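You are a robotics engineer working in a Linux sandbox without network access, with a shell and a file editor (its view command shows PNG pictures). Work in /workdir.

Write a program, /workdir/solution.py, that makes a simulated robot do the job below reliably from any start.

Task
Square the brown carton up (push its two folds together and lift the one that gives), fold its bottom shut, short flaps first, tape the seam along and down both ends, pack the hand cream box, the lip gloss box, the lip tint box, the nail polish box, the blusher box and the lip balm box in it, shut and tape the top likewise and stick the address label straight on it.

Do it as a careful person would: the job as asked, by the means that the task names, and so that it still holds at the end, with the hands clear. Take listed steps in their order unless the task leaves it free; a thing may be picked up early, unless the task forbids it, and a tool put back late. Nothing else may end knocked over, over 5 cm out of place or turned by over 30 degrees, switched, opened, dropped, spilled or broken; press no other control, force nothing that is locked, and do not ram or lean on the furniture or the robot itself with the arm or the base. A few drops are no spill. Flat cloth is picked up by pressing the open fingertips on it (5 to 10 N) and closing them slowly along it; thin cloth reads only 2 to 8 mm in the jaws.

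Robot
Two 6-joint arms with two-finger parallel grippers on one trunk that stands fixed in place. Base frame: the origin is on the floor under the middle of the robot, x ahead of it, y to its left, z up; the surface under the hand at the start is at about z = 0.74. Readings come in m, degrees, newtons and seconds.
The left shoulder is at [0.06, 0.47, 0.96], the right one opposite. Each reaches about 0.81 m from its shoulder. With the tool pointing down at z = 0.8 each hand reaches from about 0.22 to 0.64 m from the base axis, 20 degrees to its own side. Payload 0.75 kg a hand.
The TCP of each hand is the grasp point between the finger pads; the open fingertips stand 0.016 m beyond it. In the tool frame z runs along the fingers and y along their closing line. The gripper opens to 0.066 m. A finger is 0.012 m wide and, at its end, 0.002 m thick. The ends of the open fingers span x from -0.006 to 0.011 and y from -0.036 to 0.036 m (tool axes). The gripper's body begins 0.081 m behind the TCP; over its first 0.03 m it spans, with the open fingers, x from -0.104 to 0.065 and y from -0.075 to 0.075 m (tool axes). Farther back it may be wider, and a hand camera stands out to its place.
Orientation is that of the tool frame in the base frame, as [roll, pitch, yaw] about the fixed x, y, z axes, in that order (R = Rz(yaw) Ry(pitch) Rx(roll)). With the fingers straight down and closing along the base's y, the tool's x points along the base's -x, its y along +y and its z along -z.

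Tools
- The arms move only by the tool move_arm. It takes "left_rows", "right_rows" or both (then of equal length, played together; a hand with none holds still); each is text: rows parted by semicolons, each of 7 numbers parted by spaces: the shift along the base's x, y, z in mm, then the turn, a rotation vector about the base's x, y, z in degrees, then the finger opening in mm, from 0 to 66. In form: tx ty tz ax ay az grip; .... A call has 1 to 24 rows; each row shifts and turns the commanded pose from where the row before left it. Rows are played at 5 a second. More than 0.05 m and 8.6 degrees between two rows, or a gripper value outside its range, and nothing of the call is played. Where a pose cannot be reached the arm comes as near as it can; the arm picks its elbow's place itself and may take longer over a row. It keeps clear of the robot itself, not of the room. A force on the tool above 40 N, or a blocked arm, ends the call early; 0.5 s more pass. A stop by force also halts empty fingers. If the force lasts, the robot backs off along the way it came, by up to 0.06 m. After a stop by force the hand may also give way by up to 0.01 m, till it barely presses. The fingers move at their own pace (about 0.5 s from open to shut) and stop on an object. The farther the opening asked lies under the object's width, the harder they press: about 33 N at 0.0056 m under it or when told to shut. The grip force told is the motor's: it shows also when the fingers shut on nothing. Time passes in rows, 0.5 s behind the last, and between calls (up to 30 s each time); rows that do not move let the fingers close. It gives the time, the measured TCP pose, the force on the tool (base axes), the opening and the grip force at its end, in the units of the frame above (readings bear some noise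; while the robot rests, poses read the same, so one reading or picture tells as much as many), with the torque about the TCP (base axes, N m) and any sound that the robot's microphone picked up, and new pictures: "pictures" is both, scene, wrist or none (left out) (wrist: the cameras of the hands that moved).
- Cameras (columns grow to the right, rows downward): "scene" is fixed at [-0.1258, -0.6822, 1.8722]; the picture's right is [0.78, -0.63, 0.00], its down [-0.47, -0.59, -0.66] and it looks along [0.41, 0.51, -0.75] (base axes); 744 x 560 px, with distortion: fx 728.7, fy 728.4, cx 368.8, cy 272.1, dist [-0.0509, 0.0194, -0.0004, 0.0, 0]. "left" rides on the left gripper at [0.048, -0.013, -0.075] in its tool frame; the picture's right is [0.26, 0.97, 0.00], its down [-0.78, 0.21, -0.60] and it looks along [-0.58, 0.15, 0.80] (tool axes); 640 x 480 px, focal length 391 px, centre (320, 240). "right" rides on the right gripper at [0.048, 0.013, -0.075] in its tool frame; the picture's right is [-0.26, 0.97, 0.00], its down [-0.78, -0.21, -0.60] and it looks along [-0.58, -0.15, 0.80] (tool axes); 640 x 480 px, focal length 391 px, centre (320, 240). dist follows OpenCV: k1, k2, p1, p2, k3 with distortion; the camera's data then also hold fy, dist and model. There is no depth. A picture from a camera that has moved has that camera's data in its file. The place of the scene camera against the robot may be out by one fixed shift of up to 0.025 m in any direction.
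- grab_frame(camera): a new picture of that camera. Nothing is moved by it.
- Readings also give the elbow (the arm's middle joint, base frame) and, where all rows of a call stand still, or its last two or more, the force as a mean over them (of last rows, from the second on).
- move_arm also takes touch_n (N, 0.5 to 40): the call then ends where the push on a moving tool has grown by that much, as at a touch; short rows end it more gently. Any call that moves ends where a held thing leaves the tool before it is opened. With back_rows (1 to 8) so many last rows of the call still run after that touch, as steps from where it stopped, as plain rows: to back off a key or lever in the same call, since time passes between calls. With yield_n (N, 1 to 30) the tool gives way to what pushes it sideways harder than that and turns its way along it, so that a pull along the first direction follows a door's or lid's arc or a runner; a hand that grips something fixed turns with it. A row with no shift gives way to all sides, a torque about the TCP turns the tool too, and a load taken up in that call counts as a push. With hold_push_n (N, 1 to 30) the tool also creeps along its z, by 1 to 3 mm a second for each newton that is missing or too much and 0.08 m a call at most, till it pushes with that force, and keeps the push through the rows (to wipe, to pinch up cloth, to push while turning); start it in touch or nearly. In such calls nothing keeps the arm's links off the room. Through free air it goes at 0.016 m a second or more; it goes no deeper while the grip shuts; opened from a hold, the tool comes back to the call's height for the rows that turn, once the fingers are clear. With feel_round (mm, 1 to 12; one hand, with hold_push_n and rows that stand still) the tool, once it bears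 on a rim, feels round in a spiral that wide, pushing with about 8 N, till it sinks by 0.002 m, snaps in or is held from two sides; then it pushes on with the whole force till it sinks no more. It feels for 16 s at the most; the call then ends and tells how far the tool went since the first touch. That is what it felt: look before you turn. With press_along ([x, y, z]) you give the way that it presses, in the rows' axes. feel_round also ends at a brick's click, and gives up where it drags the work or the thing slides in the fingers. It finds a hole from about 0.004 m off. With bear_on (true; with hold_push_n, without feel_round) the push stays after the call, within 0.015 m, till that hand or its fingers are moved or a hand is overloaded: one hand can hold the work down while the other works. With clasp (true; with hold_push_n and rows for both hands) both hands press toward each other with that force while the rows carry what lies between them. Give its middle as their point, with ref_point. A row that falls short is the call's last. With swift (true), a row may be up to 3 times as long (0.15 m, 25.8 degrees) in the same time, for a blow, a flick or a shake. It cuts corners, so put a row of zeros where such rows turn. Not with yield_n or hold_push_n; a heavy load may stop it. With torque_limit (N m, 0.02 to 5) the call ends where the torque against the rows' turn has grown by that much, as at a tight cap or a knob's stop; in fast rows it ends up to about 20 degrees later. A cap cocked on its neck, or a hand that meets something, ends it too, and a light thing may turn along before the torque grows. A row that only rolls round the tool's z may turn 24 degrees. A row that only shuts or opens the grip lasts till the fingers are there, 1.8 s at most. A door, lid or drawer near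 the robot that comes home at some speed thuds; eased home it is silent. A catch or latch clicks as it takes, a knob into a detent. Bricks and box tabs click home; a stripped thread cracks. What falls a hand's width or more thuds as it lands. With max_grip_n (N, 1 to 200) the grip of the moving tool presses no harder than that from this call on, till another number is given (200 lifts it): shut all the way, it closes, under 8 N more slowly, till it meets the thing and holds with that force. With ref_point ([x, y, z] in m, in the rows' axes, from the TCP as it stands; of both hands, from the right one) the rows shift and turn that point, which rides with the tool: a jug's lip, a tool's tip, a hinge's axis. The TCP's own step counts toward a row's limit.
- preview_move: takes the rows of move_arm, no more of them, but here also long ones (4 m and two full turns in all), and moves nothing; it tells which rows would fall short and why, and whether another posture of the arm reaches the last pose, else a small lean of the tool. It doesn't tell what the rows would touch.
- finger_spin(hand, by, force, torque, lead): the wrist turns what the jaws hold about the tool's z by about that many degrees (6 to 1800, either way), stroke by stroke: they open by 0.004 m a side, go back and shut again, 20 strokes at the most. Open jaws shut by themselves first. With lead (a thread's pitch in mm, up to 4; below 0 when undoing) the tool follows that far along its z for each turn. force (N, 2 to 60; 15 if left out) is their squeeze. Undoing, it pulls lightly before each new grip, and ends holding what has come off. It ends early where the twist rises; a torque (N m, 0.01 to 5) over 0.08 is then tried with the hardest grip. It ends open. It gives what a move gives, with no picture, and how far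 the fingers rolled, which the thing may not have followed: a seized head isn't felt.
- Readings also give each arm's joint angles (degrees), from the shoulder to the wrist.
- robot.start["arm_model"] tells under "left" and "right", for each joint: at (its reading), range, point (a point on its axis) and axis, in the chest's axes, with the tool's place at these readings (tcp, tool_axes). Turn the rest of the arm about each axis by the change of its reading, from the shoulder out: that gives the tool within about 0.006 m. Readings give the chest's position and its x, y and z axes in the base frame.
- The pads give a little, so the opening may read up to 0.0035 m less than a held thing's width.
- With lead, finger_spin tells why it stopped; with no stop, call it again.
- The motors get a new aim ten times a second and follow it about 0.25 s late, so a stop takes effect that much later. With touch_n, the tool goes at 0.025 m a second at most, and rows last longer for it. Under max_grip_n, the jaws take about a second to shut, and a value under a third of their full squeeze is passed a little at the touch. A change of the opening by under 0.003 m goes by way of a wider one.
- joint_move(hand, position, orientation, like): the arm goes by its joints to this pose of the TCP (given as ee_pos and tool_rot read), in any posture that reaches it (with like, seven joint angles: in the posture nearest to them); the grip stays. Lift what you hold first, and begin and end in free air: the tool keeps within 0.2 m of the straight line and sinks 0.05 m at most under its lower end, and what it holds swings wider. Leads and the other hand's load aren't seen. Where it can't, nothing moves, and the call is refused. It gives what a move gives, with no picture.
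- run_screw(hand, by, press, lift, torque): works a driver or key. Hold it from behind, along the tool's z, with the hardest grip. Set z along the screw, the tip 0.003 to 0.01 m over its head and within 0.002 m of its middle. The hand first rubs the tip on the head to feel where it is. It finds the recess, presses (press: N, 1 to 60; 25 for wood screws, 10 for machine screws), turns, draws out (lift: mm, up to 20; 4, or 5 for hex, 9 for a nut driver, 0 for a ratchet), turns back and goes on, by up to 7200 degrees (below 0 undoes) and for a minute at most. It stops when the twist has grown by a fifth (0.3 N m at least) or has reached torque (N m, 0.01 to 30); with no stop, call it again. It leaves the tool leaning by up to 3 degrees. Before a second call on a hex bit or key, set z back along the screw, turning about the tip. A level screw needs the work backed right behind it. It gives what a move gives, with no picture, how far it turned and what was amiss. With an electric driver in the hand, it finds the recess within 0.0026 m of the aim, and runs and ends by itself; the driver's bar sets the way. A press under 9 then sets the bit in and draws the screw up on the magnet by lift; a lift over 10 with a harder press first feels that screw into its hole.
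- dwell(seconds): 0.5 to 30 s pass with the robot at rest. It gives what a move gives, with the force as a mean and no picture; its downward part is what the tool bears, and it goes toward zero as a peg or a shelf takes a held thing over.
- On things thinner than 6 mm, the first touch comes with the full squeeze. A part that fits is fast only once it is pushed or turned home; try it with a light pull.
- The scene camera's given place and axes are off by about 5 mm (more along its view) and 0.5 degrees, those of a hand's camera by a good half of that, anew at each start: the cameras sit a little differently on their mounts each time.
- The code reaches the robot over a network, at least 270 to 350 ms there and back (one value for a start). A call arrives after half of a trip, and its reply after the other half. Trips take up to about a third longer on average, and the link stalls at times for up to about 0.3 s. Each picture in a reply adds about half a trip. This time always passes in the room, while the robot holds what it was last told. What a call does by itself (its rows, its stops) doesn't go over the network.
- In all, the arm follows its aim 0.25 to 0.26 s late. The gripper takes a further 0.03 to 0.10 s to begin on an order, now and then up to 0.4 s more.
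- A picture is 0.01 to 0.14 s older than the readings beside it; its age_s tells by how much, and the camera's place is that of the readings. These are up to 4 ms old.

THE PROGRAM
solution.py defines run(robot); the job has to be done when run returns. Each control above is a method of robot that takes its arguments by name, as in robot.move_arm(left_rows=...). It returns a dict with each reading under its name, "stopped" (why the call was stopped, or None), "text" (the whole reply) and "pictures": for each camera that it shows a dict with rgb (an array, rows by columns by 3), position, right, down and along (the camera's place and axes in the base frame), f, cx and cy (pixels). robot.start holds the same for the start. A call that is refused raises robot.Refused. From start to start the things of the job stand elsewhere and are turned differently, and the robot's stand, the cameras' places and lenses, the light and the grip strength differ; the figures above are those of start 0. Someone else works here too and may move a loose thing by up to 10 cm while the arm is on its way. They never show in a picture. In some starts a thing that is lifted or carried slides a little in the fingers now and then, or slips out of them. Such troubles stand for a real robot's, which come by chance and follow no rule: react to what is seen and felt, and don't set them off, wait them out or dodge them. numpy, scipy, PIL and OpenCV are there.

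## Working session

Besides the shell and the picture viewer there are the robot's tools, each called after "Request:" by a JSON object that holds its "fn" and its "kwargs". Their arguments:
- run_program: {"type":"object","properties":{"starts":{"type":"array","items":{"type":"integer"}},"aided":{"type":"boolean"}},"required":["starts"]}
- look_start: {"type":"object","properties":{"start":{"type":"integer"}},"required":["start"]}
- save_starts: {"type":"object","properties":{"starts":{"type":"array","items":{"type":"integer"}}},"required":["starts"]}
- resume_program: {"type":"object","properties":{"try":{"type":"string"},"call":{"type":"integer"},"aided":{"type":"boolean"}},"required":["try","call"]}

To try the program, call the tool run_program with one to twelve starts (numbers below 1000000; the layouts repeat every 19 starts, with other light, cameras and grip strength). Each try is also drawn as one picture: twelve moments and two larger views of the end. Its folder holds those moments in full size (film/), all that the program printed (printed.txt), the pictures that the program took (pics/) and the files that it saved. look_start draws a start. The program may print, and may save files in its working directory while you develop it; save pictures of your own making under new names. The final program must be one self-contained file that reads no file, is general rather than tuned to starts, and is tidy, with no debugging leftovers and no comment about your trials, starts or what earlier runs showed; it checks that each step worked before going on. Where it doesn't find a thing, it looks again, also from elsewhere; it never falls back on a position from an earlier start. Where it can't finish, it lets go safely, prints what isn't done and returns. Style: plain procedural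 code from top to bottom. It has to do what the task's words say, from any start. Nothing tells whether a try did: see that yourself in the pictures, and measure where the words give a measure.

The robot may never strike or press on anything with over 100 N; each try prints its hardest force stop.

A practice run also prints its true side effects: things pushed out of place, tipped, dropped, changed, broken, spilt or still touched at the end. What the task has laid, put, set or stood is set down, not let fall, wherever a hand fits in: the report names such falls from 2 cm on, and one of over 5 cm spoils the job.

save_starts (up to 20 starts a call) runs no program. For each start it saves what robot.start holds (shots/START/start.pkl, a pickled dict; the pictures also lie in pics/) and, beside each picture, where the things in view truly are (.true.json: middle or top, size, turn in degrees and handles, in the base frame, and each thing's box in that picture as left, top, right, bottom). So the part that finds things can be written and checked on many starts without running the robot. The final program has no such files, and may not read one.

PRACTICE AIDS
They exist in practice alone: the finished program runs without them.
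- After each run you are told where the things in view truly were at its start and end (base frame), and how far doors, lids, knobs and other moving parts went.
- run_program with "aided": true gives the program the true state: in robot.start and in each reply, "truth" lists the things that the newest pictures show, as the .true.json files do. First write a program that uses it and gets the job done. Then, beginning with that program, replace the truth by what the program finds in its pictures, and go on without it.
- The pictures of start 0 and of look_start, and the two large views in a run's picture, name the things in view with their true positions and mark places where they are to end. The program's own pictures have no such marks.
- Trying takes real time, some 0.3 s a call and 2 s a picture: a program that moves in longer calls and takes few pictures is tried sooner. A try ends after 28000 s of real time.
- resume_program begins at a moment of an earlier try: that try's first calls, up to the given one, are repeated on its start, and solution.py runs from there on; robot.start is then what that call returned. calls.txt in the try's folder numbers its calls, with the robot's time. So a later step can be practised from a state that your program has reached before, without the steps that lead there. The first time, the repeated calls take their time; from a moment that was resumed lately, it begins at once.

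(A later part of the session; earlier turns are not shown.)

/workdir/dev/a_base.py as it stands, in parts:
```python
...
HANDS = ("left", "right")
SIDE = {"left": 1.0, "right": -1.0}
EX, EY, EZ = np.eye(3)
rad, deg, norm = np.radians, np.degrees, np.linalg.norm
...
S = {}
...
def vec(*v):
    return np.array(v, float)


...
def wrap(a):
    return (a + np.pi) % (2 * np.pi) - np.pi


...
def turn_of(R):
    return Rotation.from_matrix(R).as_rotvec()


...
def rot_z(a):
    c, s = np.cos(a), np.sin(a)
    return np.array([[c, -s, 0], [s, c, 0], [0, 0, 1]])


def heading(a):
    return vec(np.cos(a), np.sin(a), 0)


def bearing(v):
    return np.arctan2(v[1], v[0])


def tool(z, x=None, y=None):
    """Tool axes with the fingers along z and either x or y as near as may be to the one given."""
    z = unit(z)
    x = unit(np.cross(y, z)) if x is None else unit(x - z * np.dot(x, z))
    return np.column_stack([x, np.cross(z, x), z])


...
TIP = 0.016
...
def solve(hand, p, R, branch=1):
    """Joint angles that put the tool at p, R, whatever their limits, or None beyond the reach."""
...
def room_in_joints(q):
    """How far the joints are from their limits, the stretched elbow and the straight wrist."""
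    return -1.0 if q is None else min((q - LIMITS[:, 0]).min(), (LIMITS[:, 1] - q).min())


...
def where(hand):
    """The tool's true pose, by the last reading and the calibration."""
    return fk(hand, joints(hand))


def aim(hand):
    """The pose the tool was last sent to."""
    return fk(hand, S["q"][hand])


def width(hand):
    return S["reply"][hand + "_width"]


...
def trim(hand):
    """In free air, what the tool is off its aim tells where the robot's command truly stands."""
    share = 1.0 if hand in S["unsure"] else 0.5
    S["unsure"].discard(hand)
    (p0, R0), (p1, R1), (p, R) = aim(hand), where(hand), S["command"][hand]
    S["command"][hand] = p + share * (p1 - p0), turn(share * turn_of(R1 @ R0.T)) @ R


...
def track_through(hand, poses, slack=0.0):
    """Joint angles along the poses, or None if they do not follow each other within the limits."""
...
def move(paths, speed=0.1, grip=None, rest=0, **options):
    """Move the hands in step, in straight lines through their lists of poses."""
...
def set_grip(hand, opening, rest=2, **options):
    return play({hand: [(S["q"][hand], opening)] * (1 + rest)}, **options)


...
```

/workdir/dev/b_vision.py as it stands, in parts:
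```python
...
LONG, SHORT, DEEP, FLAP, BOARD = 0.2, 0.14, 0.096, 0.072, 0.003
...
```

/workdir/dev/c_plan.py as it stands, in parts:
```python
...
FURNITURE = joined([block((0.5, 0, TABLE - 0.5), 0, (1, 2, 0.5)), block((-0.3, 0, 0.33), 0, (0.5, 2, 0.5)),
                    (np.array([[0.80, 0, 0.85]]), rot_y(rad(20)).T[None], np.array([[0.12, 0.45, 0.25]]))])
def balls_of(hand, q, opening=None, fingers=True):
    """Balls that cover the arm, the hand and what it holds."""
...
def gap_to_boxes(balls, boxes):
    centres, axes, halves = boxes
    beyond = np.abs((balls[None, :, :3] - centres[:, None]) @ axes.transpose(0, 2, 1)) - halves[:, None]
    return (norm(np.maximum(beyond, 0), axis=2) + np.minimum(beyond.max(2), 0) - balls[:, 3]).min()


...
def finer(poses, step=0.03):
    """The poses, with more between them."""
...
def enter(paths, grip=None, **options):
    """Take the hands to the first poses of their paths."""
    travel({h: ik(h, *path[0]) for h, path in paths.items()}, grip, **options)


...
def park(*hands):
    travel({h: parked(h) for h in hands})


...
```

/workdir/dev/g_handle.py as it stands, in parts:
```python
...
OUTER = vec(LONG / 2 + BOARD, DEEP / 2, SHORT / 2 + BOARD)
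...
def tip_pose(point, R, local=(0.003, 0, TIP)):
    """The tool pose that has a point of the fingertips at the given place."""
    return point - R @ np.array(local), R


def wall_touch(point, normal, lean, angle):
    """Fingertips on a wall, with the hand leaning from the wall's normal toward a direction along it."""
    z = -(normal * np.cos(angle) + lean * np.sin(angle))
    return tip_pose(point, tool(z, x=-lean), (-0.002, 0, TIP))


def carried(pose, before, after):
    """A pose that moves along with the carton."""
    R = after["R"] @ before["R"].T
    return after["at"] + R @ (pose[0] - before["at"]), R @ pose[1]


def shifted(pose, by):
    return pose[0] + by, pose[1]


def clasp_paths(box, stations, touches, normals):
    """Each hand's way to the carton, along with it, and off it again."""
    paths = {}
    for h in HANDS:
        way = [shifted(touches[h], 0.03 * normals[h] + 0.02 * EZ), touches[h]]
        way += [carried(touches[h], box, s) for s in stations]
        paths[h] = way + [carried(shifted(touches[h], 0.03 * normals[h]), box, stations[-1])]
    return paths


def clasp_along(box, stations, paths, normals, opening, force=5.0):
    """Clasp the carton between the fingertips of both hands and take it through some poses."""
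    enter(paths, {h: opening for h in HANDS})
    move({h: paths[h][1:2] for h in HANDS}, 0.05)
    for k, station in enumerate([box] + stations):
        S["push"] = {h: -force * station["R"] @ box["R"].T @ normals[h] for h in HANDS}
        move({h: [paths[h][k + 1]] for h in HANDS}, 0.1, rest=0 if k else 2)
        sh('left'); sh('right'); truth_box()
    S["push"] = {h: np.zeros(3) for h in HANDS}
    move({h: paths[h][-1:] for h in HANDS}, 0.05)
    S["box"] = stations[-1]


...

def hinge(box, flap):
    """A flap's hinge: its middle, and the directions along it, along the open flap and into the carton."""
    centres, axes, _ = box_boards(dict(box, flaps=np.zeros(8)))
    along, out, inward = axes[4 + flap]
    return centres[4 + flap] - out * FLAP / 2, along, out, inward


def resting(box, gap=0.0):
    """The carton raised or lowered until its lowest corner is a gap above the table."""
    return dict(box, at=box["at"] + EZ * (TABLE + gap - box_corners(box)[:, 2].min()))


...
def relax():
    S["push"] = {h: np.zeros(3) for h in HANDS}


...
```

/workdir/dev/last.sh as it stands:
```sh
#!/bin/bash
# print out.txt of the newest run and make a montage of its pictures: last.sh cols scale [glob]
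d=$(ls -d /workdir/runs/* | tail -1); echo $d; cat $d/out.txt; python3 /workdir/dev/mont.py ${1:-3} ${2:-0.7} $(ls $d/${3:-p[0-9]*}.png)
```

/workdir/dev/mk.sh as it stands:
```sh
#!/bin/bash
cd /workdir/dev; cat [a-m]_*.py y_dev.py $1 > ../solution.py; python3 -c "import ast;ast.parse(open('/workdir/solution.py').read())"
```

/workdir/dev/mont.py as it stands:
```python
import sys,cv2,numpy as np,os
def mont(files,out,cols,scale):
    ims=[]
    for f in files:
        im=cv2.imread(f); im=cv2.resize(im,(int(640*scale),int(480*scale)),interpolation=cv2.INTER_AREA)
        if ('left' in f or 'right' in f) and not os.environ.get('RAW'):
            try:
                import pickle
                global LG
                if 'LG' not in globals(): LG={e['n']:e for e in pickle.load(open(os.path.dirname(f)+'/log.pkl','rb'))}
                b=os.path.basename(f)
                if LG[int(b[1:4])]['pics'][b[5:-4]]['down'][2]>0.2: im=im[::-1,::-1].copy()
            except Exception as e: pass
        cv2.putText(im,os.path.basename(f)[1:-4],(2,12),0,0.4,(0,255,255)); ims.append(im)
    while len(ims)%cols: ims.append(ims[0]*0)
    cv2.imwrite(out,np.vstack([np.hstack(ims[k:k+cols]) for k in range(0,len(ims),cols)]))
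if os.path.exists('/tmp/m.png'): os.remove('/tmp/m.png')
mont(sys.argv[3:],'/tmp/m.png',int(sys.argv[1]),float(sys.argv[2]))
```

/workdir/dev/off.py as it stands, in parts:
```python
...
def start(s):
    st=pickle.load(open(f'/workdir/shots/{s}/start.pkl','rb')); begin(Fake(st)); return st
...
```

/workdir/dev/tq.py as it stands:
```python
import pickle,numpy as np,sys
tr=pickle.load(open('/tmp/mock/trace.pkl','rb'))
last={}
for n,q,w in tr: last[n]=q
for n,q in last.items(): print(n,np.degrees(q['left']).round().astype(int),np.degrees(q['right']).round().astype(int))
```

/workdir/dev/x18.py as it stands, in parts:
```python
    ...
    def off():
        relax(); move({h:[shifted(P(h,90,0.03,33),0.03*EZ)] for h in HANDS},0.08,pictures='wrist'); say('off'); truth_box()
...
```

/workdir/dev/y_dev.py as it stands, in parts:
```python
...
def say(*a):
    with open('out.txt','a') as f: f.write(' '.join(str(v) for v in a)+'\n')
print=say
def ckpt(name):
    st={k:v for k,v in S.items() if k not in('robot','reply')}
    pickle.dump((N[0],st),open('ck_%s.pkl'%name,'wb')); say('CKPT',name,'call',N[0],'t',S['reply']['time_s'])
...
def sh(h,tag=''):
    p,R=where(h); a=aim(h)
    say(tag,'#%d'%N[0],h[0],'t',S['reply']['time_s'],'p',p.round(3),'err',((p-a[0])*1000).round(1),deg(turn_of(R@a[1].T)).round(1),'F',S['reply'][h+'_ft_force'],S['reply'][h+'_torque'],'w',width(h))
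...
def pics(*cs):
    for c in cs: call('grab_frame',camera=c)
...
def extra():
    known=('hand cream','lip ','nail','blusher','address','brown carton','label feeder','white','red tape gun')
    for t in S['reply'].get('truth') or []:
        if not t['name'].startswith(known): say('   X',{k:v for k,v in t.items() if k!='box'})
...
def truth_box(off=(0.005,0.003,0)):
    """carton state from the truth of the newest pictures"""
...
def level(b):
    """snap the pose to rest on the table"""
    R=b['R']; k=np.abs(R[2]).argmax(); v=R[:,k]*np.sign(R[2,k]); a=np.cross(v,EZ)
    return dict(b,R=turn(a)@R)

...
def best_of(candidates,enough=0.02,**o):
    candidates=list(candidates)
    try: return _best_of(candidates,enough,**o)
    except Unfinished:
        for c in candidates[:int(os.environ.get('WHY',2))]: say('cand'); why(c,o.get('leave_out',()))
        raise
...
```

View /tmp/m.png

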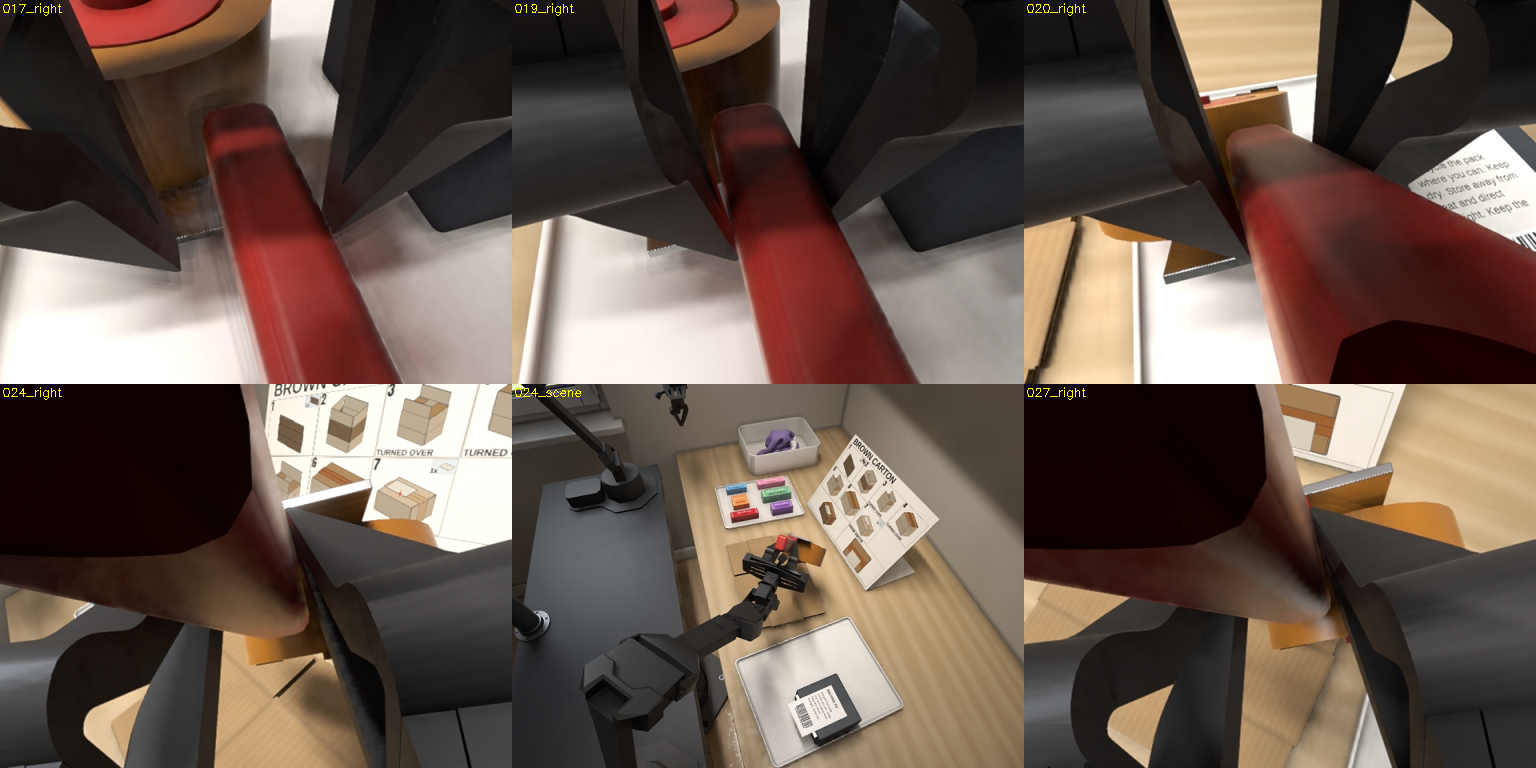

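```bash
cd /workdir/dev; cat > z_t1.py <<'EOF'
exec(open('/workdir/dev/off.py').read())
st=start(11); print([ (j['range']) for j in st['arm_model']['right']['joints']] if 'joints' in st['arm_model']['right'] else st['arm_model']['right'])
ROLLER=vec(0.1415,-0.0505,0)
def hold(kind,g):
    g=rad(g); z=vec(np.sin(g),0,-np.cos(g)); x=vec(-np.cos(g),0,-np.sin(g))*(1 if kind=='A' else -1)
    return vec(-0.042,-0.017,0.003),tool(z,x=x)
def pose(c,tv,al,H):
    al=rad(al); x=-EZ*np.cos(al)-tv*np.sin(al); y=EZ*np.sin(al)-tv*np.cos(al); Rg=np.column_stack([x,y,np.cross(x,y)])
    return c+Rg@(H[0]-ROLLER),Rg@H[1]
def path(x,y,T,rim,H,a0=-5,a1=52):
    tv=heading(rad(T)); o=vec(x,y,rim)
    return [pose(o+tv*s+EZ*h,tv,a,H) for s,h,a in ((-0.135,-0.035,a0),(-0.115,0.012,a0),(-0.05,0.012,a0+10),(0.05,0.012,a1-15),(0.115,0.012,a1),(0.115,-0.04,a1),(0.115,-0.045,a1-25),(0.16,-0.045,a1-25))]
if __name__=='__main__':
  for kind,g in (('A',38),('B',58)):
    H=hold(kind,g)
    for rim in (0.908,0.836):
        res=[]
        for x in np.arange(0.34,0.49,0.03):
            for y in np.arange(-0.04,0.17,0.04):
                for T in range(80,220,10):
                    t=track_through('right',finer(path(x,y,T,rim,H)),0.2)
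                    if t: res.append((round(deg(min(room_in_joints(q) for q in t))),round(x,2),round(y,2),T))
        res.sort(reverse=True); print(kind,rim,len(res),[(a,float(b),float(c),d) for a,b,c,d in res[:25]])
        if res:
            _,x,y,T=res[0]
            for p in path(x,y,T,rim,H): print('   ',p[0].round(2),deg(solve('right',*p)).round())
EOF
time python3 z_t1.py
```

```text
{'at': [65.1, 41.51, 0.0, 47.08, 0.01, 92.53, 64.82], 'range': [[-175.0, 175.0], [-104.0, 70.0], [0.0, 0.0], [2.0, 178.0], [-175.0, 175.0], [-105.0, 126.0], [-175.0, 175.0]], 'point': [[0.06, -0.47, -0.048], [0.06, -0.47, 0.0], [0.06, -0.47, 0.0], [0.1625, -0.2492, 0.1852], [0.2467, -0.0679, 0.1901], [0.2888, 0.0228, 0.1926], [0.2879, 0.021, 0.0879]], 'axis': [[0.0, 0.0, 1.0], [-0.907, 0.421, 0.0], [0.0, 0.0, 0.0], [-0.907, 0.421, 0.0], [0.4209, 0.9068, 0.0247], [-0.907, 0.421, 0.0003], [-0.0084, -0.0175, -0.9998]], 'slides': [False, False, False, False, False, False, False], 'tcp': [0.2872, 0.0193, -0.0071], 'tool_axes': [[-1.0, -0.004, 0.0077], [-0.0041, 0.9998, -0.0175], [-0.0076, -0.0175, -0.9998]]}
A 0.908 0 []
A 0.836 0 []
B 0.908 7 [(21, 0.37, -0.04, 150), (19, 0.34, -0.04, 150), (15, 0.34, -0.04, 160), (6, 0.4, -0.04, 150), (-1, 0.34, 0.0, 160), (-4, 0.37, -0.04, 160), (-5, 0.37, 0.0, 150)]
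    [ 0.53 -0.13  1.05] [ 29.  27.  59.  21.  69. -33.]
    [ 0.51 -0.12  1.1 ] [ 31.  26.  51.  19.  77. -28.]
    [ 0.43 -0.08  1.11] [ 46.  15.  68.   4.  65. -16.]
    [0.25 0.02 1.09] [ 84.  20.  71. -45.  73.  20.]
    [0.16 0.08 1.06] [ 97.  36.  54. -59.  89.  22.]
    [0.16 0.08 1.01] [ 97.  38.  62. -59.  84.  30.]
    [0.22 0.04 1.04] [ 85.  21.  74. -38.  67.  26.]
    [0.18 0.06 1.04] [ 90.  25.  67. -39.  72.  29.]
B 0.836 21 [(23, 0.4, -0.04, 150), (22, 0.37, -0.04, 150), (20, 0.37, -0.04, 160), (19, 0.34, -0.04, 150), (18, 0.34, 0.0, 160), (17, 0.34, -0.04, 160), (15, 0.34, -0.04, 170), (14, 0.43, -0.04, 150), (13, 0.4, 0.0, 150), (12, 0.37, 0.0, 150), (11, 0.34, 0.0, 150), (10, 0.37, 0.0, 160), (10, 0.34, 0.04, 160), (7, 0.4, -0.04, 160), (0, 0.34, 0.0, 170), (-2, 0.43, 0.0, 150), (-2, 0.37, -0.04, 170), (-4, 0.43, -0.04, 140), (-4, 0.4, -0.04, 140), (-6, 0.46, -0.04, 140), (-6, 0.37, -0.04, 140)]
    [ 0.56 -0.13  0.98] [ 27.  34.  61.  23.  61. -38.]
    [ 0.54 -0.12  1.03] [ 29.  31.  57.  21.  67. -33.]
    [ 0.46 -0.08  1.03] [ 43.  19.  75.   6.  54. -21.]
    [0.28 0.02 1.01] [ 80.  22.  81. -48.  62.  27.]
    [0.19 0.08 0.99] [ 94.  38.  65. -60.  79.  32.]
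    [0.19 0.08 0.94] [ 94.  41.  69. -61.  76.  38.]
    [0.25 0.04 0.97] [ 81.  24.  83. -42.  56.  32.]
    [0.21 0.06 0.97] [ 86.  28.  77. -42.  61.  35.]
real	0m4.693s
user	0m4.763s
sys	0m0.052s
```

```bash
cd /workdir/dev; cat > z_t2.py <<'EOF'
import sys; __name__='x'; exec(open('z_t1.py').read())
for kind,g in (('B',45),('B',30),('B',15),('B',0),('B',-15),('A',15),('A',0)):
    H=hold(kind,g)
    for rim in (0.908,0.836):
        print(kind,g,rim)
        for x in (0.36,0.40,0.44):
            row=[]
            for y in (0.12,0.08,0.04,0.0,-0.04):
                res=[(-99,0,0)]
                for T in range(80,220,10):
                    t=track_through('right',finer(path(x,y,T,rim,H)),0.2)
                    if t: res.append((round(deg(min(room_in_joints(q) for q in t))),T,round(1000*min(gap_to_boxes(balls_of('right',q,0.02),FURNITURE) for q in t))))
                row.append('%3d T%3d g%3d'%max(res))
            print('   ',x,' | '.join(row))
EOF
time python3 z_t2.py | tail -n +2; cat /workdir/runs/022*/out.txt | cut -c1-200
```

```text
B 45 0.908
    0.36 -99 T  0 g  0 | -99 T  0 g  0 |   5 T160 g147 |  22 T150 g147 |  21 T150 g147
    0.4 -99 T  0 g  0 | -99 T  0 g  0 |   6 T150 g147 |  22 T150 g147 |  26 T150 g147
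    0.44 -99 T  0 g  0 | -99 T  0 g  0 | -99 T  0 g  0 |   0 T150 g113 |  17 T140 g136
B 45 0.836
    0.36 -99 T  0 g  0 |  11 T160 g 75 |  21 T160 g 75 |  21 T150 g 75 |  18 T150 g 75
    0.4 -99 T  0 g  0 | -99 T  0 g  0 |  13 T150 g 75 |  22 T150 g 75 |  18 T150 g 75
    0.44 -99 T  0 g  0 | -99 T  0 g  0 |  10 T150 g 75 |  22 T150 g 75 |  19 T150 g 75
B 30 0.908
    0.36   4 T160 g136 |  13 T150 g136 |  12 T150 g136 |  10 T140 g136 |   9 T140 g136
    0.4 -99 T  0 g  0 |  15 T150 g136 |  13 T150 g136 |  12 T140 g136 |  10 T140 g136
    0.44 -99 T  0 g  0 |   7 T150 g115 |  14 T150 g115 |  13 T140 g135 |  11 T140 g135
B 30 0.836
    0.36   5 T160 g 64 |   3 T150 g 64 |  -1 T150 g 64 |  -3 T140 g 64 |  -4 T140 g 64
    0.4   0 T160 g 64 |   5 T150 g 64 |   2 T140 g 64 |  -1 T140 g 64 |  -4 T130 g 64
    0.44  -8 T150 g 64 |   6 T150 g 64 |   4 T140 g 64 |   1 T140 g 64 |  -2 T140 g 64
B 15 0.908
    0.36 -99 T  0 g  0 | -99 T  0 g  0 | -99 T  0 g  0 | -99 T  0 g  0 |  -6 T120 g123
    0.4  -4 T150 g123 | -99 T  0 g  0 | -99 T  0 g  0 | -99 T  0 g  0 | -99 T  0 g  0
    0.44  -2 T150 g113 |  -5 T140 g123 | -99 T  0 g  0 | -99 T  0 g  0 | -99 T  0 g  0
B 15 0.836
    0.36 -99 T  0 g  0 | -99 T  0 g  0 | -99 T  0 g  0 | -99 T  0 g  0 | -99 T  0 g  0
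    0.4 -99 T  0 g  0 | -99 T  0 g  0 | -99 T  0 g  0 | -99 T  0 g  0 | -99 T  0 g  0
    0.44 -99 T  0 g  0 | -99 T  0 g  0 | -99 T  0 g  0 | -99 T  0 g  0 | -99 T  0 g  0
B 0 0.908
    0.36 -99 T  0 g  0 | -99 T  0 g  0 | -99 T  0 g  0 |  -6 T120 g109 |   4 T110 g109
    0.4 -99 T  0 g  0 | -99 T  0 g  0 | -99 T  0 g  0 | -10 T120 g109 |   0 T110 g110
    0.44 -99 T  0 g  0 | -99 T  0 g  0 | -99 T  0 g  0 | -99 T  0 g  0 |  -8 T110 g122
B 0 0.836
    0.36 -99 T  0 g  0 | -99 T  0 g  0 | -99 T  0 g  0 | -99 T  0 g  0 |  -7 T110 g 37
    0.4 -99 T  0 g  0 | -99 T  0 g  0 | -99 T  0 g  0 | -99 T  0 g  0 |  -9 T110 g 40
    0.44 -99 T  0 g  0 | -99 T  0 g  0 | -99 T  0 g  0 | -99 T  0 g  0 | -10 T110 g 62
B -15 0.908
    0.36 -99 T  0 g  0 | -99 T  0 g  0 |  -7 T120 g 95 |  -1 T110 g 95 |  -3 T100 g 98
    0.4 -99 T  0 g  0 | -99 T  0 g  0 |  -9 T120 g 95 |  -3 T110 g 98 |  -7 T110 g 98
    0.44 -99 T  0 g  0 | -99 T  0 g  0 | -11 T120 g100 | -99 T  0 g  0 |  -9 T110 g110
B -15 0.836
    0.36 -99 T  0 g  0 | -99 T  0 g  0 | -11 T120 g 23 |  -9 T110 g 23 | -11 T100 g 31
    0.4 -99 T  0 g  0 | -99 T  0 g  0 | -99 T  0 g  0 | -11 T110 g 31 | -99 T  0 g  0
    0.44 -99 T  0 g  0 | -99 T  0 g  0 | -99 T  0 g  0 | -99 T  0 g  0 | -99 T  0 g  0
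A 15 0.908
    0.36 -99 T  0 g  0 | -99 T  0 g  0 | -99 T  0 g  0 | -99 T  0 g  0 |   1 T120 g108
    0.4 -99 T  0 g  0 | -99 T  0 g  0 | -99 T  0 g  0 | -99 T  0 g  0 | -99 T  0 g  0
    0.44 -99 T  0 g  0 | -99 T  0 g  0 | -99 T  0 g  0 | -99 T  0 g  0 | -99 T  0 g  0
A 15 0.836
    0.36 -99 T  0 g  0 | -99 T  0 g  0 | -99 T  0 g  0 | -99 T  0 g  0 |   1 T190 g 36
    0.4 -99 T  0 g  0 | -99 T  0 g  0 | -99 T  0 g  0 | -99 T  0 g  0 | -99 T  0 g  0
    0.44 -99 T  0 g  0 | -99 T  0 g  0 | -99 T  0 g  0 | -99 T  0 g  0 | -99 T  0 g  0
A 0 0.908
    0.36 -99 T  0 g  0 |  -8 T180 g 88 |  -2 T180 g 88 |   4 T120 g 88 |   9 T190 g 89
    0.4 -99 T  0 g  0 | -99 T  0 g  0 | -99 T  0 g  0 |   2 T180 g 73 |  11 T180 g 73
    0.44 -99 T  0 g  0 | -99 T  0 g  0 |  -7 T170 g 54 |  -4 T170 g 54 |  -1 T170 g 54
A 0 0.836
    0.36 -99 T  0 g  0 |  -4 T180 g 16 |  -4 T180 g 16 |   0 T120 g 16 |   4 T190 g 20
    0.4 -99 T  0 g  0 | -99 T  0 g  0 | -99 T  0 g  0 |   1 T180 g 29 |   6 T180 g 29
    0.44 -99 T  0 g  0 | -99 T  0 g  0 |  -7 T170 g 29 |  -5 T170 g 29 |  -3 T170 g 29
free -10 #48 err [-0.4  1.2  2.2] [ 0.8  0.2 -0.5] F [0.7, 1.0, 1.0] w 0.0214 gun ([0.502, -0.085, 0.949], -34.0, 93) cart None
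press #50 err [-1.6 -1.7 -7.7] [-0.2  1.  -0.7] F [0.9, 1.1, 7.6] w 0.0214 gun ([0.499, -0.089, 0.909], -47.0, 91) cart None
drag #52 err [ 2.7 -4.9 -7.1] [-0.7  0.5 -0.7] F [-5.0, -9.7, 3.6] w 0.0214 gun ([0.481, -0.06, 0.911], -47.0, 91) cart None
lift #54 err [-0.5  2.4 -9.1] [-0.2  0.7 -0.5] F [2.2, 2.0, -11.9] w 0.0214 gun ([0.478, -0.052, 0.949], -45.0, 92) cart None
free 36 #56 err [2.  0.4 1.2] [-0.5 -1.1  0.1] F [1.1, -1.3, 0.2] w 0.0214 gun ([0.552, -0.184, 0.89], 154.0, 76) cart None
press #58 err [ -3.5  -2.3 -15.6] [-1.6  0.5  0.4] F [-0.6, -0.7, 3.2] w 0.0214 gun ([0.546, -0.188, 0.844], 156.0, 74) cart None
drag #60 err [ -4.1  -2.  -20.2] [-1.   2.4 -0.5] F [12.8, 3.8, -8.2] w 0.0214 gun ([0.521, -0.154, 0.84], 156.0, 73) cart None
lift #62 err [-0.6  1.1 -7.1] [-1.   0.   0.3] F [2.4, 0.0, -10.6] w 0.0214 gun ([0.526, -0.151, 0.892], 155.0, 75) cart None
CKPT end call 62 t 148.1
real	0m6.707s
user	0m6.767s
sys	0m0.076s
```

```bash
cd /workdir/dev
python3 - <<'EOF'
s=open('g_handle.py').read()
a=s.index("def clasp_along"); b=s.index("def hinge(")
s=s[:a]+'''def clasp(stations, axis, rise=0.0, force=4.0):
    """Clasp the carton between the fingertips of both hands and take it through some poses.

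    The hands bear on the two walls that face along axis, which points to the left."""
    box, opening = S["box"], 0.05
    normals = {h: axis * SIDE[h] for h in HANDS}
    paths = {}
    for h in HANDS:
        point = box["at"] + normals[h] * (np.abs(axis @ box["R"]) @ OUTER) + rise
        leans = [np.cross(EZ, axis) * np.cos(a) + EZ * np.sin(a) for a in rad([90, 70, 110, 50, 130, 30])]
        touches = [wall_touch(point, normals[h], lean, rad(a)) for a in (45, 55, 35) for lean in leans]
        paths.update(best_of(({h: clasp_path(box, stations, touch, normals[h])} for touch in touches),
                             leave_out=("carton",)))
    enter(paths, {h: opening for h in HANDS})
    move({h: paths[h][1:2] for h in HANDS}, 0.05)
    for k, station in enumerate([box] + stations):
        S["push"] = {h: -force * station["R"] @ box["R"].T @ normals[h] for h in HANDS}
        move({h: [paths[h][k + 1]] for h in HANDS}, 0.1, rest=0 if k else 2)
        sh('left'); sh('right'); truth_box()
    relax()
    move({h: paths[h][-1:] for h in HANDS}, 0.05)
    S["box"] = stations[-1]


def long_axis(box):
    """The direction of the seam, pointing to the left."""
    return box["R"][:, 0] * np.sign(box["R"][1, 0])


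def shove(place, seam, lift=0.0):
    """Bring the upright carton to a place, with its seam along a heading."""
    box = S["box"]
    angle = wrap(seam - bearing(long_axis(box)))
    count = 1 + int(abs(angle) / rad(22))
    stations = [dict(box, R=rot_z(angle * k / count) @ box["R"],
                     at=box["at"] + (place - box["at"]) * (1, 1, 0) * k / count + lift * EZ) for k in range(1, count + 1)]
    clasp(stations + [resting(stations[-1])], long_axis(box))


'''+s[b:]
a=s.index("def clasp_paths"); b=s.index("def clasp(")
s=s[:a]+'''def clasp_path(box, stations, touch, normal):
    """A hand's way to the carton, along with it, and off it again."""
    return ([shifted(touch, 0.03 * normal + 0.02 * EZ), touch] + [carried(touch, box, s) for s in stations]
            + [carried(shifted(touch, 0.03 * normal), box, stations[-1])])


'''+s[b:]
open('g_handle.py','w').write(s)
EOF
cat > i_tape.py <<'EOF'


# ---------------------------------------------------------------- the tape gun

# In the gun's axes: x from the handle to the roller, z from the side plate to the roll.
ROLLER, ROLL, HANDLE = vec(0.1415, -0.0505, 0), vec(0.037, 0.0085, 0), vec(-0.040, -0.017, 0)
ROLLER_RADIUS, GUN_WEIGHT = 0.012, 4.5
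GUN_BALLS = np.array([[*ROLLER[:2], 0.012, 0.02], [*ROLLER[:2], -0.012, 0.02], [*ROLL, 0.06], [0.105, -0.03, 0, 0.03],
                      [-0.14, -0.017, 0, 0.022], [-0.1, -0.017, 0, 0.022]])


def gun_hold(pitch):
    """The tool's pose in the gun's axes, when the gun has swung down between the fingertips by an angle."""
    R = tool(vec(np.sin(pitch), 0, -np.cos(pitch)), x=EX)
    return tip_pose(HANDLE - 0.012 * EZ, R, (0.003, 0, TIP - 0.003))


def hold_gun(hold):
    S["hold"] = hold
    S["held"]["right"] = np.column_stack([(GUN_BALLS[:, :3] - hold[0]) @ hold[1], GUN_BALLS[:, 3]])


def take_gun():
    """Lift the gun by its handle; its head swings down until the handle rests on the gripper."""
    at, axes = S["gun"]
    hold = gun_hold(rad(8))
    grasp = at + axes @ hold[0], axes @ hold[1]
    enter({"right": [shifted(grasp, 0.09 * EZ)]}, {"right": 0.05})
    move({"right": [grasp]}, 0.06, rest=1)
    set_grip("right", 0)
    S["push"]["right"] = GUN_WEIGHT * EZ
    S["things"].pop("red tape gun", None)
    move({"right": [shifted(grasp, 0.06 * EZ + 0.01 * axes[:, 0]), shifted(grasp, 0.15 * EZ + 0.04 * axes[:, 0])]}, 0.06)
    hold_gun(gun_hold(rad(55)))
    up = vec(0.38, -0.26, 1.06)
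    move({"right": [(up, grasp[1])] + [(up, tool(-EZ, x=heading(rad(a)))) for a in (-60, -140)]}, 0.12)


def gun_pose(roller, seam, lean, hold=None):
    """The tool's pose for a place of the roller, with the handle leaning along the way it is drawn."""
    hold = hold or S["hold"]
    x, y = -EZ * np.cos(lean) - seam * np.sin(lean), EZ * np.sin(lean) - seam * np.cos(lean)
    axes = np.column_stack([x, y, np.cross(x, y)])
    return roller + axes @ (hold[0] - ROLLER), axes @ hold[1]


def lid(box):
    """The middle of the shut flaps' upper face, the direction of the seam, and the one across it to the far side."""
    seam = long_axis(box)
    return box["at"] + EZ * (DEEP + BOARD) / 2, seam, np.cross(seam, EZ)


def straddle(box, along, lean):
    """The left hand's way down on both long flaps, one finger on each."""
    top, seam, _ = lid(box)
    R = tool(-EZ * np.cos(lean) - seam * np.sin(lean), x=seam)
    return [tip_pose(top + seam * along + EZ * up, R, (0.008, 0, TIP)) for up in (0.075, 0.03, 0.0)]
EOF
cat >> y_dev.py <<'EOF'
def truth_hold(apply=False):
    t=T('red tape gun')
    if not t or 'handles' not in t: say('   no gun truth'); return
    p,R=where('right'); off=vec(0.005,0.003,0); c=vec(*t['centre'])+off; d=vec(*t['centre'])-t['handles'][0]
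    Rg=Rotation.align_vectors([d/0.095,R[:,1]*np.sign(gun_hold(0)[1][1,1])],[vec(0.0935,0.0173,0)/0.095,EY],weights=[1,0.05])[0].as_matrix()
    hold=Rg.T@(p-c),Rg.T@R; z=hold[1][:,2]
    say('   hold gamma %.0f'%deg(np.arctan2(z[0],-z[2])),'tip',((hold[0]+hold[1]@vec(0.003,0,TIP-0.003))*1000).round(),'twist %.0f'%deg(hold[1][0,1]),'roller',(c+Rg@ROLLER).round(3),'tilt',t['tilt'])
    if apply and 'MOCK' not in globals(): hold_gun(hold)
def sync_box():
    b=level(truth_box())
    if 'MOCK' not in globals(): S['box']=b
EOF
cat > x20.py <<'EOF'
RESUME=('032_start11',128)
def main():
    sync_box()
    shove(vec(0.37,-0.005,0),rad(150),0.004)
    S['gun']=vec(0.467,-0.253,0.774),rot_z(rad(5.5))
    park('left')
    take_gun()
    pics('scene'); sync_box(); truth_hold()
    top,seam,far=lid(S['box']); way=straddle(S['box'],0.075,rad(35))
    enter({'left':way,'right':[gun_pose(top-seam*0.14+0.01*EZ,seam,0)]},{'left':0.066},pictures='both'); truth_hold(); sync_box()
    ckpt('ready')
    S['push']['left']=-5*EZ
    move({'left':way[1:2]},0.06); truth_box()
    S['push']['left']=-14*EZ
    move({'left':way[2:]},0.06,pictures='both'); truth_box(); sh('left'); truth_hold()
EOF
./mk.sh x20.py; WHY=1 timeout 100 python3 mock.py | grep -v '   box'; python3 tq.py
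```

```text
   no gun truth
MOCK unreachable right [ 0.2216 -0.3741  1.5765]
MOCK unreachable right [ 0.1934 -0.389   1.5961]
MOCK unreachable right [ 0.1636 -0.4043  1.6134]
MOCK unreachable right [ 0.2041 -0.3801  1.5983]
   no gun truth
CKPT ready call 146 t 50.5
   no gun truth
CKPT end call 148 t 53.7

129 [-19  36  84 -50  88  73] [ 43  17 110  42  22 -90]
130 [-22  40  80 -52  85  72] [ 46  23 105  41  19 -87]
131 [-23  40  80 -53  85  72] [ 47  23 105  41  19 -87]
132 [-27  25 106 -67  62  70] [  39   28   95   48   40 -114]
133 [-38  16 123 -91  40  72] [  35   37   78   44   61 -126]
134 [ -56   13  128 -142   18   94] [  34   51   52   39   84 -132]
135 [ -56   14  129 -143   19   96] [  34   51   52   39   83 -132]
136 [ -59   10  135 -153   20  104] [  30   56   43   38   88 -131]
137 [  8 -23 111  -4  91   9] [  30   56   43   38   88 -131]
138 [  8 -23 111  -4  91   9] [  30   15  108   -6   51 -152]
139 [  8 -23 111  -4  91   9] [  30   27  112   -8   36 -150]
140 [  8 -23 111  -4  91   9] [  30   27  112   -8   36 -150]
141 [  8 -23 111  -4  91   9] [  28   15   93   -5   64 -156]
142 [  8 -23 111  -4  91   9] [ 34   4  84  -2  94 -39]
143 [  8 -23 111  -4  91   9] [34  4 84 -2 94 -6]
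145 [-68  10  94  24  51 -51] [ 29 -14  32   5  72 -24]
146 [-68  10  94  24  51 -51] [ 36  32  38  13  79 -23]
147 [-68  14  99  28  44 -57] [ 36  32  38  13  79 -23]
148 [-68  17 103  30  40 -61] [ 36  32  38  13  79 -23]
```

```bash
cd /workdir/dev; python3 - <<'EOF'
s=open('x20.py').read()
s=s.replace("""    enter({'left':way,'right':[gun_pose(top-seam*0.14+0.01*EZ,seam,0)]},{'left':0.066},pictures='both'); truth_hold(); sync_box()
""","""    move({'right':[gun_pose(top-seam*0.16-far*0.12+0.02*EZ,seam,0.1),gun_pose(top-seam*0.15-0.02*EZ,seam,0)]},0.12,rest=1); trim('right')
    enter({'left':way},{'left':0.066},pictures='both'); truth_hold(); sync_box()
""")
open('x20.py','w').write(s)
EOF
./mk.sh x20.py; WHY=1 timeout 100 python3 mock.py | grep -v '   box'; python3 tq.py | tail -6
```

```text
   no gun truth
   no gun truth
CKPT ready call 146 t 49.1
   no gun truth
CKPT end call 148 t 52.3

142 [  8 -23 111  -4  91   9] [ 34   4  84  -2  94 -39]
143 [  8 -23 111  -4  91   9] [34  4 84 -2 94 -6]
145 [  8 -23 111  -4  91   9] [ 34  30  46  14  73 -26]
146 [-68  10  94  24  51 -51] [ 34  30  46  14  73 -26]
147 [-68  14  99  28  44 -57] [ 34  30  46  14  73 -26]
148 [-68  17 103  30  40 -61] [ 34  30  46  14  73 -26]
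```

Request:
{"fn": "resume_program", "kwargs": {"try": "032_start11", "call": 128, "aided": true}}

```text
start 11: the program ran to its end; ended at 384 s after 21 calls; force stops 0; side effects: pc gun is still touched; pc carton back bottom is still touched; pc carton front bottom is still touched; picture: runs/033_start11/film.png
truly, at the start (base frame, m): brown carton middle [0.466, 0.104, 0.742], turned -91.0 degrees; hand cream box middle [0.587, 0.385, 0.762], turned -92.0 degrees; brown carton inside top [0.424, 0.105, 0.813], turned -91.0 degrees; lip gloss box middle [0.589, 0.46, 0.758], turned -92.0 degrees; lip tint box middle [0.445, 0.313, 0.759], turned -92.0 degrees; nail polish box middle [0.585, 0.31, 0.762], turned -92.0 degrees; blusher box middle [0.447, 0.388, 0.757], turned -92.0 degrees; lip balm box middle [0.449, 0.463, 0.758], turned -92.0 degrees; address label middle [0.441, -0.398, 0.82], turned -84.0 degrees; brown carton back bottom flap middle [0.379, -0.034, 0.751], turned to 0.0 degrees (shut 90.0, open 0.0); brown carton front bottom flap middle [0.382, 0.106, 0.742], turned to 0.0 degrees (shut 90.0, open 0.0); brown carton right bottom flap middle [0.382, -0.064, 0.744], turned to -0.0 degrees (shut 90.0, open 0.0); brown carton left bottom flap middle [0.387, 0.136, 0.748], turned to 0.0 degrees (shut 90.0, open 0.0); brown carton back wall middle [0.463, -0.036, 0.751], turned to 178.0 degrees (shut 90.0, open 0.0); brown carton right wall middle [0.462, -0.067, 0.744], turned to 2.0 degrees (shut 90.0, open 0.0); brown carton left wall middle [0.467, 0.134, 0.748], turned to 2.0 degrees (shut 90.0, open 0.0)
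truly, at the end (base frame, m): brown carton middle [0.326, -0.074, 0.859], turned -28.0 degrees; hand cream box middle [0.587, 0.385, 0.762], turned -92.0 degrees; brown carton inside top [0.36, -0.011, 0.901], turned -28.0 degrees; lip gloss box middle [0.589, 0.46, 0.758], turned -92.0 degrees; lip tint box middle [0.445, 0.313, 0.759], turned -92.0 degrees; nail polish box middle [0.585, 0.31, 0.762], turned -92.0 degrees; blusher box middle [0.447, 0.388, 0.757], turned -92.0 degrees; lip balm box middle [0.449, 0.463, 0.758], turned -92.0 degrees; address label middle [0.441, -0.398, 0.82], turned -84.0 degrees; brown carton left bottom flap middle [0.303, 0.017, 0.903], turned to 90.2 degrees (shut 90.0, open 0.0); brown carton left wall middle [0.273, 0.035, 0.859], turned to 87.2 degrees (shut 90.0, open 0.0); red tape gun middle [0.534, -0.11, 1.03], turned -126.0 degrees; brown carton front bottom flap middle [0.343, -0.043, 0.907], turned to 90.0 degrees (shut 90.0, open 0.0); brown carton back bottom flap middle [0.382, 0.018, 0.907], turned to 90.4 degrees (shut 90.0, open 0.0); brown carton back wall middle [0.399, 0.05, 0.859], turned to 92.8 degrees (shut 90.0, open 0.0); brown carton front top flap middle [0.327, -0.073, 0.775], turned to 1.4 degrees (shut 90.0, open 0.0)
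truly, parts that move: brown carton back bottom flap turns from 90 (shut) to 0 (open) degrees: 0 at the start, -1.1 to 90.4 on the way, 90.4 at the end; brown carton front bottom flap turns from 90 (shut) to 0 (open) degrees: 0 at the start, 0 to 90 on the way, 90 at the end; brown carton right bottom flap turns from 90 (shut) to 0 (open) degrees: -0 at the start, -0 to 150.8 on the way, 91.1 at the end; brown carton left bottom flap turns from 90 (shut) to 0 (open) degrees: 0 at the start, 0 to 149.1 on the way, 90.2 at the end; brown carton back wall turns from 90 (shut) to 0 (open) degrees: 178 at the start, 91.8 to 178 on the way, 92.8 at the end; brown carton right wall turns from 90 (shut) to 0 (open) degrees: 2 at the start, 2 to 88.2 on the way, 87.2 at the end; brown carton left wall turns from 90 (shut) to 0 (open) degrees: 2 at the start, 2 to 88.2 on the way, 87.2 at the end; brown carton right top flap turns from 90 (shut) to 0 (open) degrees: 0 at the start, 0 to 0 on the way, 0 at the end
```

```bash
cd /workdir/dev; ./last.sh 3 0.7 | cut -c1-170
```

```text
/workdir/runs/033_start11
   box [0.403 0.042 0.859] X [ 0.04 -1.    0.  ] Y [ 0. -0. -1.] shear 88 flaps [50. 91. 53. 90.  1.  0.  0. -0.] rms 0.7
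 #131 l t 336.5 p [0.409 0.158 0.869] err [3.  1.6 0.6] [ 0.1 -0.3  0.5] F [-10.0, 10.0, 2.5] [0.04, -0.17, 0.03] w 0.0499
 #131 r t 336.5 p [ 0.406 -0.076  0.869] err [ 1.9 -3.7 -1.2] [-0.3 -0.1 -0.5] F [-5.8, -12.0, 1.4] [-0.07, 0.21, 0.02] w 0.0495
   box [0.401 0.04  0.859] X [ 0.08 -1.   -0.01] Y [ 0.    0.01 -1.  ] shear 87 flaps [50. 91. 53. 90.  1.  0.  0. -0.] rms 0.7
 #132 l t 338.2 p [0.358 0.137 0.869] err [ 0.3  1.6 -3. ] [ 0.4  0.4 -0.1] F [7.9, 1.5, -5.7] [0.0, 0.05, -0.38] w 0.0499
 #132 r t 338.2 p [ 0.432 -0.084  0.874] err [ 2.2 -3.  -0.2] [-0.1 -0.5 -0.1] F [-6.0, -11.8, 1.0] [0.03, -0.18, -0.3] w 0.0495
   box [0.386 0.023 0.859] X [ 0.4  -0.91  0.  ] Y [-0. -0. -1.] shear 87 flaps [50. 91. 53. 90.  1.  0.  0. -0.] rms 0.8
 #133 l t 339.9 p [0.311 0.102 0.868] err [-1.5 -0.3 -4.4] [ 0.4  0.1 -0.4] F [4.0, -1.7, -6.1] [-0.04, 0.13, -0.29] w 0.0499
 #133 r t 339.9 p [ 0.456 -0.081  0.876] err [ 3.1 -3.   1.4] [ 0.1 -0.6 -0.3] F [-8.2, -10.2, 0.7] [0.13, -0.15, -0.33] w 0.0495
   box [0.376 0.005 0.859] X [ 0.68 -0.73  0.  ] Y [ 0. -0. -1.] shear 87 flaps [50. 91. 53. 90.  1.  0.  0. -0.] rms 0.8
 #134 l t 341.5 p [0.275 0.059 0.868] err [-0.3  0.7 -4. ] [ 0.2  0.1 -0.4] F [2.8, -4.2, -8.0] [-0.19, -0.04, -0.23] w 0.0499
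 #134 r t 341.5 p [ 0.469 -0.069  0.877] err [ 2.7 -3.2  2.6] [ 0.2 -0.5 -0.4] F [-10.8, -12.4, 0.2] [0.17, -0.18, -0.22] w 0.0495
   box [ 0.368 -0.009  0.859] X [ 0.88 -0.47  0.  ] Y [ 0. -0. -1.] shear 87 flaps [50. 91. 53. 90.  1.  0.  0. -0.] rms 0.7
 #135 l t 342.7 p [0.275 0.058 0.868] err [-0.5 -0.4 -1.4] [-0.2  0.1 -0. ] F [-2.9, 0.7, 4.5] [0.09, 0.04, -0.12] w 0.0499
 #135 r t 342.7 p [ 0.47  -0.069  0.874] err [ 3.1 -3.3  2.7] [ 0.1 -0.6 -0.3] F [-3.1, -6.8, 2.5] [-0.01, 0.19, 0.1] w 0.0495
   box [ 0.369 -0.01   0.859] X [ 0.88 -0.47  0.  ] Y [ 0. -0. -1.] shear 87 flaps [50. 91. 53. 90.  1.  0.  0. -0.] rms 0.6
   box [ 0.368 -0.009  0.859] X [ 0.89 -0.46  0.  ] Y [ 0. -0. -1.] shear 87 flaps [50. 91. 53. 90.  1.  0.  0. -0.] rms 0.6
   hold gamma 50 tip [-45. -15. -13.] twist 1 roller [ 0.253 -0.317  0.915] tilt 50
   hold gamma 49 tip [-44. -16. -14.] twist 1 roller [ 0.487 -0.093  0.89 ] tilt 85
   box [ 0.368 -0.009  0.859] X [ 0.89 -0.46 -0.  ] Y [-0.  0. -1.] shear 87 flaps [50. 91. 53. 90.  1.  0.  0. -0.] rms 0.6
CKPT ready call 147 t 380.4
   box [ 0.368 -0.009  0.859] X [ 0.88 -0.47 -0.  ] Y [-0.  0. -1.] shear 87 flaps [54. 91. 57. 90.  1.  0.  0. -0.] rms 0.6
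   box [ 0.368 -0.009  0.859] X [ 0.89 -0.47 -0.  ] Y [-0.  0. -1.] shear 87 flaps [90. 91. 90. 90.  1.  0.  0. -0.] rms 0.7
 #149 l t 384.0 p [0.298 0.025 0.927] err [-1.6 -1.9  0.6] [0.1 0.3 0.3] F [-2.2, 0.1, 16.5] [0.28, 0.05, 0.2] w 0.0652
   hold gamma 49 tip [-44. -16. -14.] twist 1 roller [ 0.487 -0.093  0.89 ] tilt 85
CKPT end call 149 t 384.0
```

View /tmp/m.png

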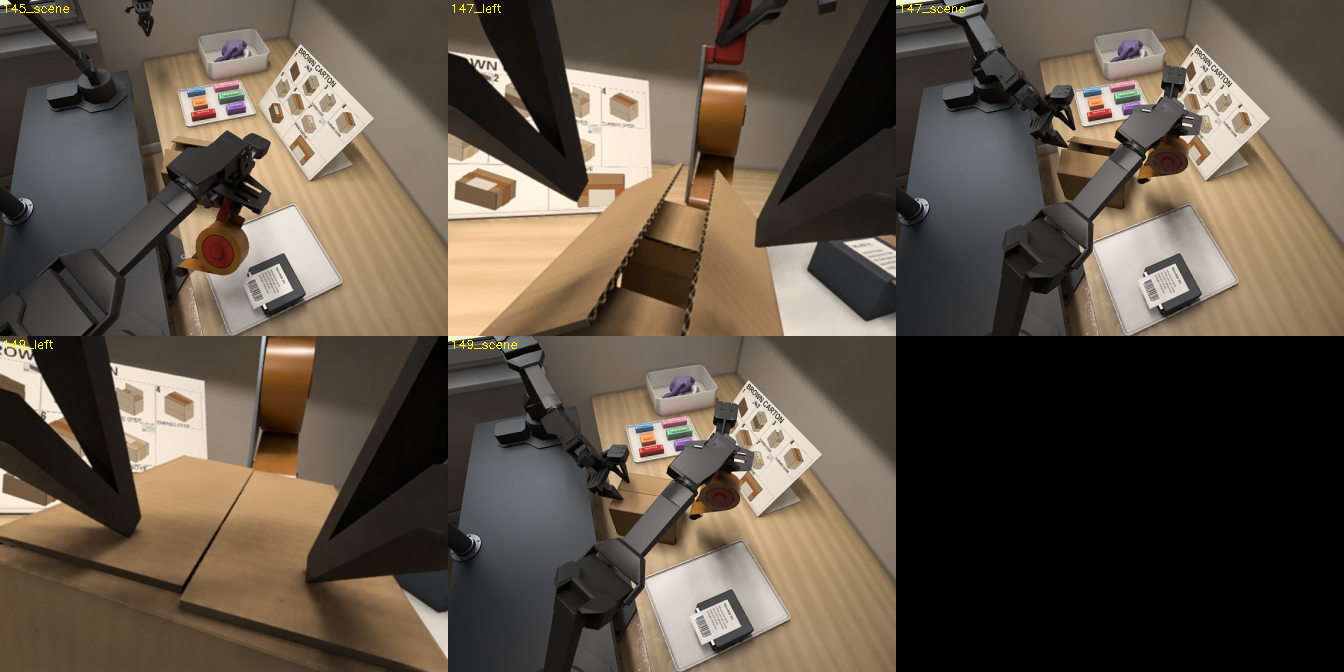

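```bash
cd /workdir/dev
cat >> y_dev.py <<'EOF'
def gg(tag=''):
    h='right'; p,R=where(h); a=aim(h); top,seam,far=lid(S['box']); t=T('brown carton inside')
    e=(p-a[0])*1000
    say(tag,'#%d'%N[0],'err s/f/z',np.round([e@seam,e@far,e[2]],1),deg(turn_of(R@a[1].T)).round(1),'F',np.round([np.dot(S['reply'][h+'_ft_force'],v) for v in(seam,far,EZ)],1),'w',width(h)); extra()
EOF
cat > x21.py <<'EOF'
RESUME=('033_start11',149)
def main():
    truth_hold(True); top,seam,far=lid(S['box']); W=GUN_WEIGHT*EZ
    def g(s,h,a,f,speed=0.04,**o):
        S['push']['right']=W+f[0]*seam-f[1]*EZ
        move({'right':[gun_pose(top+seam*s+EZ*h,seam,rad(a))]},speed,**o); gg('%.3f %.3f'%(s,h))
    g(-0.135,-0.035,-3,(0,0),rest=1,pictures='both'); truth_hold()
    g(-0.115,-0.035,-3,(4,0),0.02,rest=4); pics('scene'); truth_hold(); truth_box()
    g(-0.115,-0.015,-3,(4,0)); 
    g(-0.115,0.0,-3,(3,0)); pics('left')
    g(-0.111,0.009,-3,(3,3))
    g(-0.10,0.012,0,(2,8)); pics('left'); truth_hold()
    g(-0.07,0.012,5,(2,8)); pics('left'); truth_hold(); truth_box()
    g(-0.04,0.012,10,(2,8)); pics('left','scene'); truth_hold(); truth_box()
EOF
./mk.sh x21.py; WHY=1 timeout 100 python3 mock.py | grep -v '   box' | tail -4; python3 tq.py | tail -6
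```

```text
-0.040 0.012 #161 err s/f/z [10.9  1.4 -4.9] [-0.4  0.7  1. ] F [0. 0. 0.] w 0.0
   hold gamma 50 tip [ -70. -167.  -15.] twist 10 roller [ 0.487 -0.095  0.89 ] tilt 85
CKPT end call 163 t 15.4

153 [-70  18 101  31  42 -64] [ 38  30  47  17  74 -26]
154 [-70  18 101  31  42 -64] [ 37  31  42  17  78 -25]
156 [-70  18 101  31  42 -64] [ 38  31  40  16  80 -24]
157 [-70  18 101  31  42 -64] [ 40  27  46  12  76 -22]
159 [-70  18 101  31  42 -64] [ 47  21  55   4  70 -17]
161 [-70  18 101  31  42 -64] [ 55  18  61  -5  67 -10]
```

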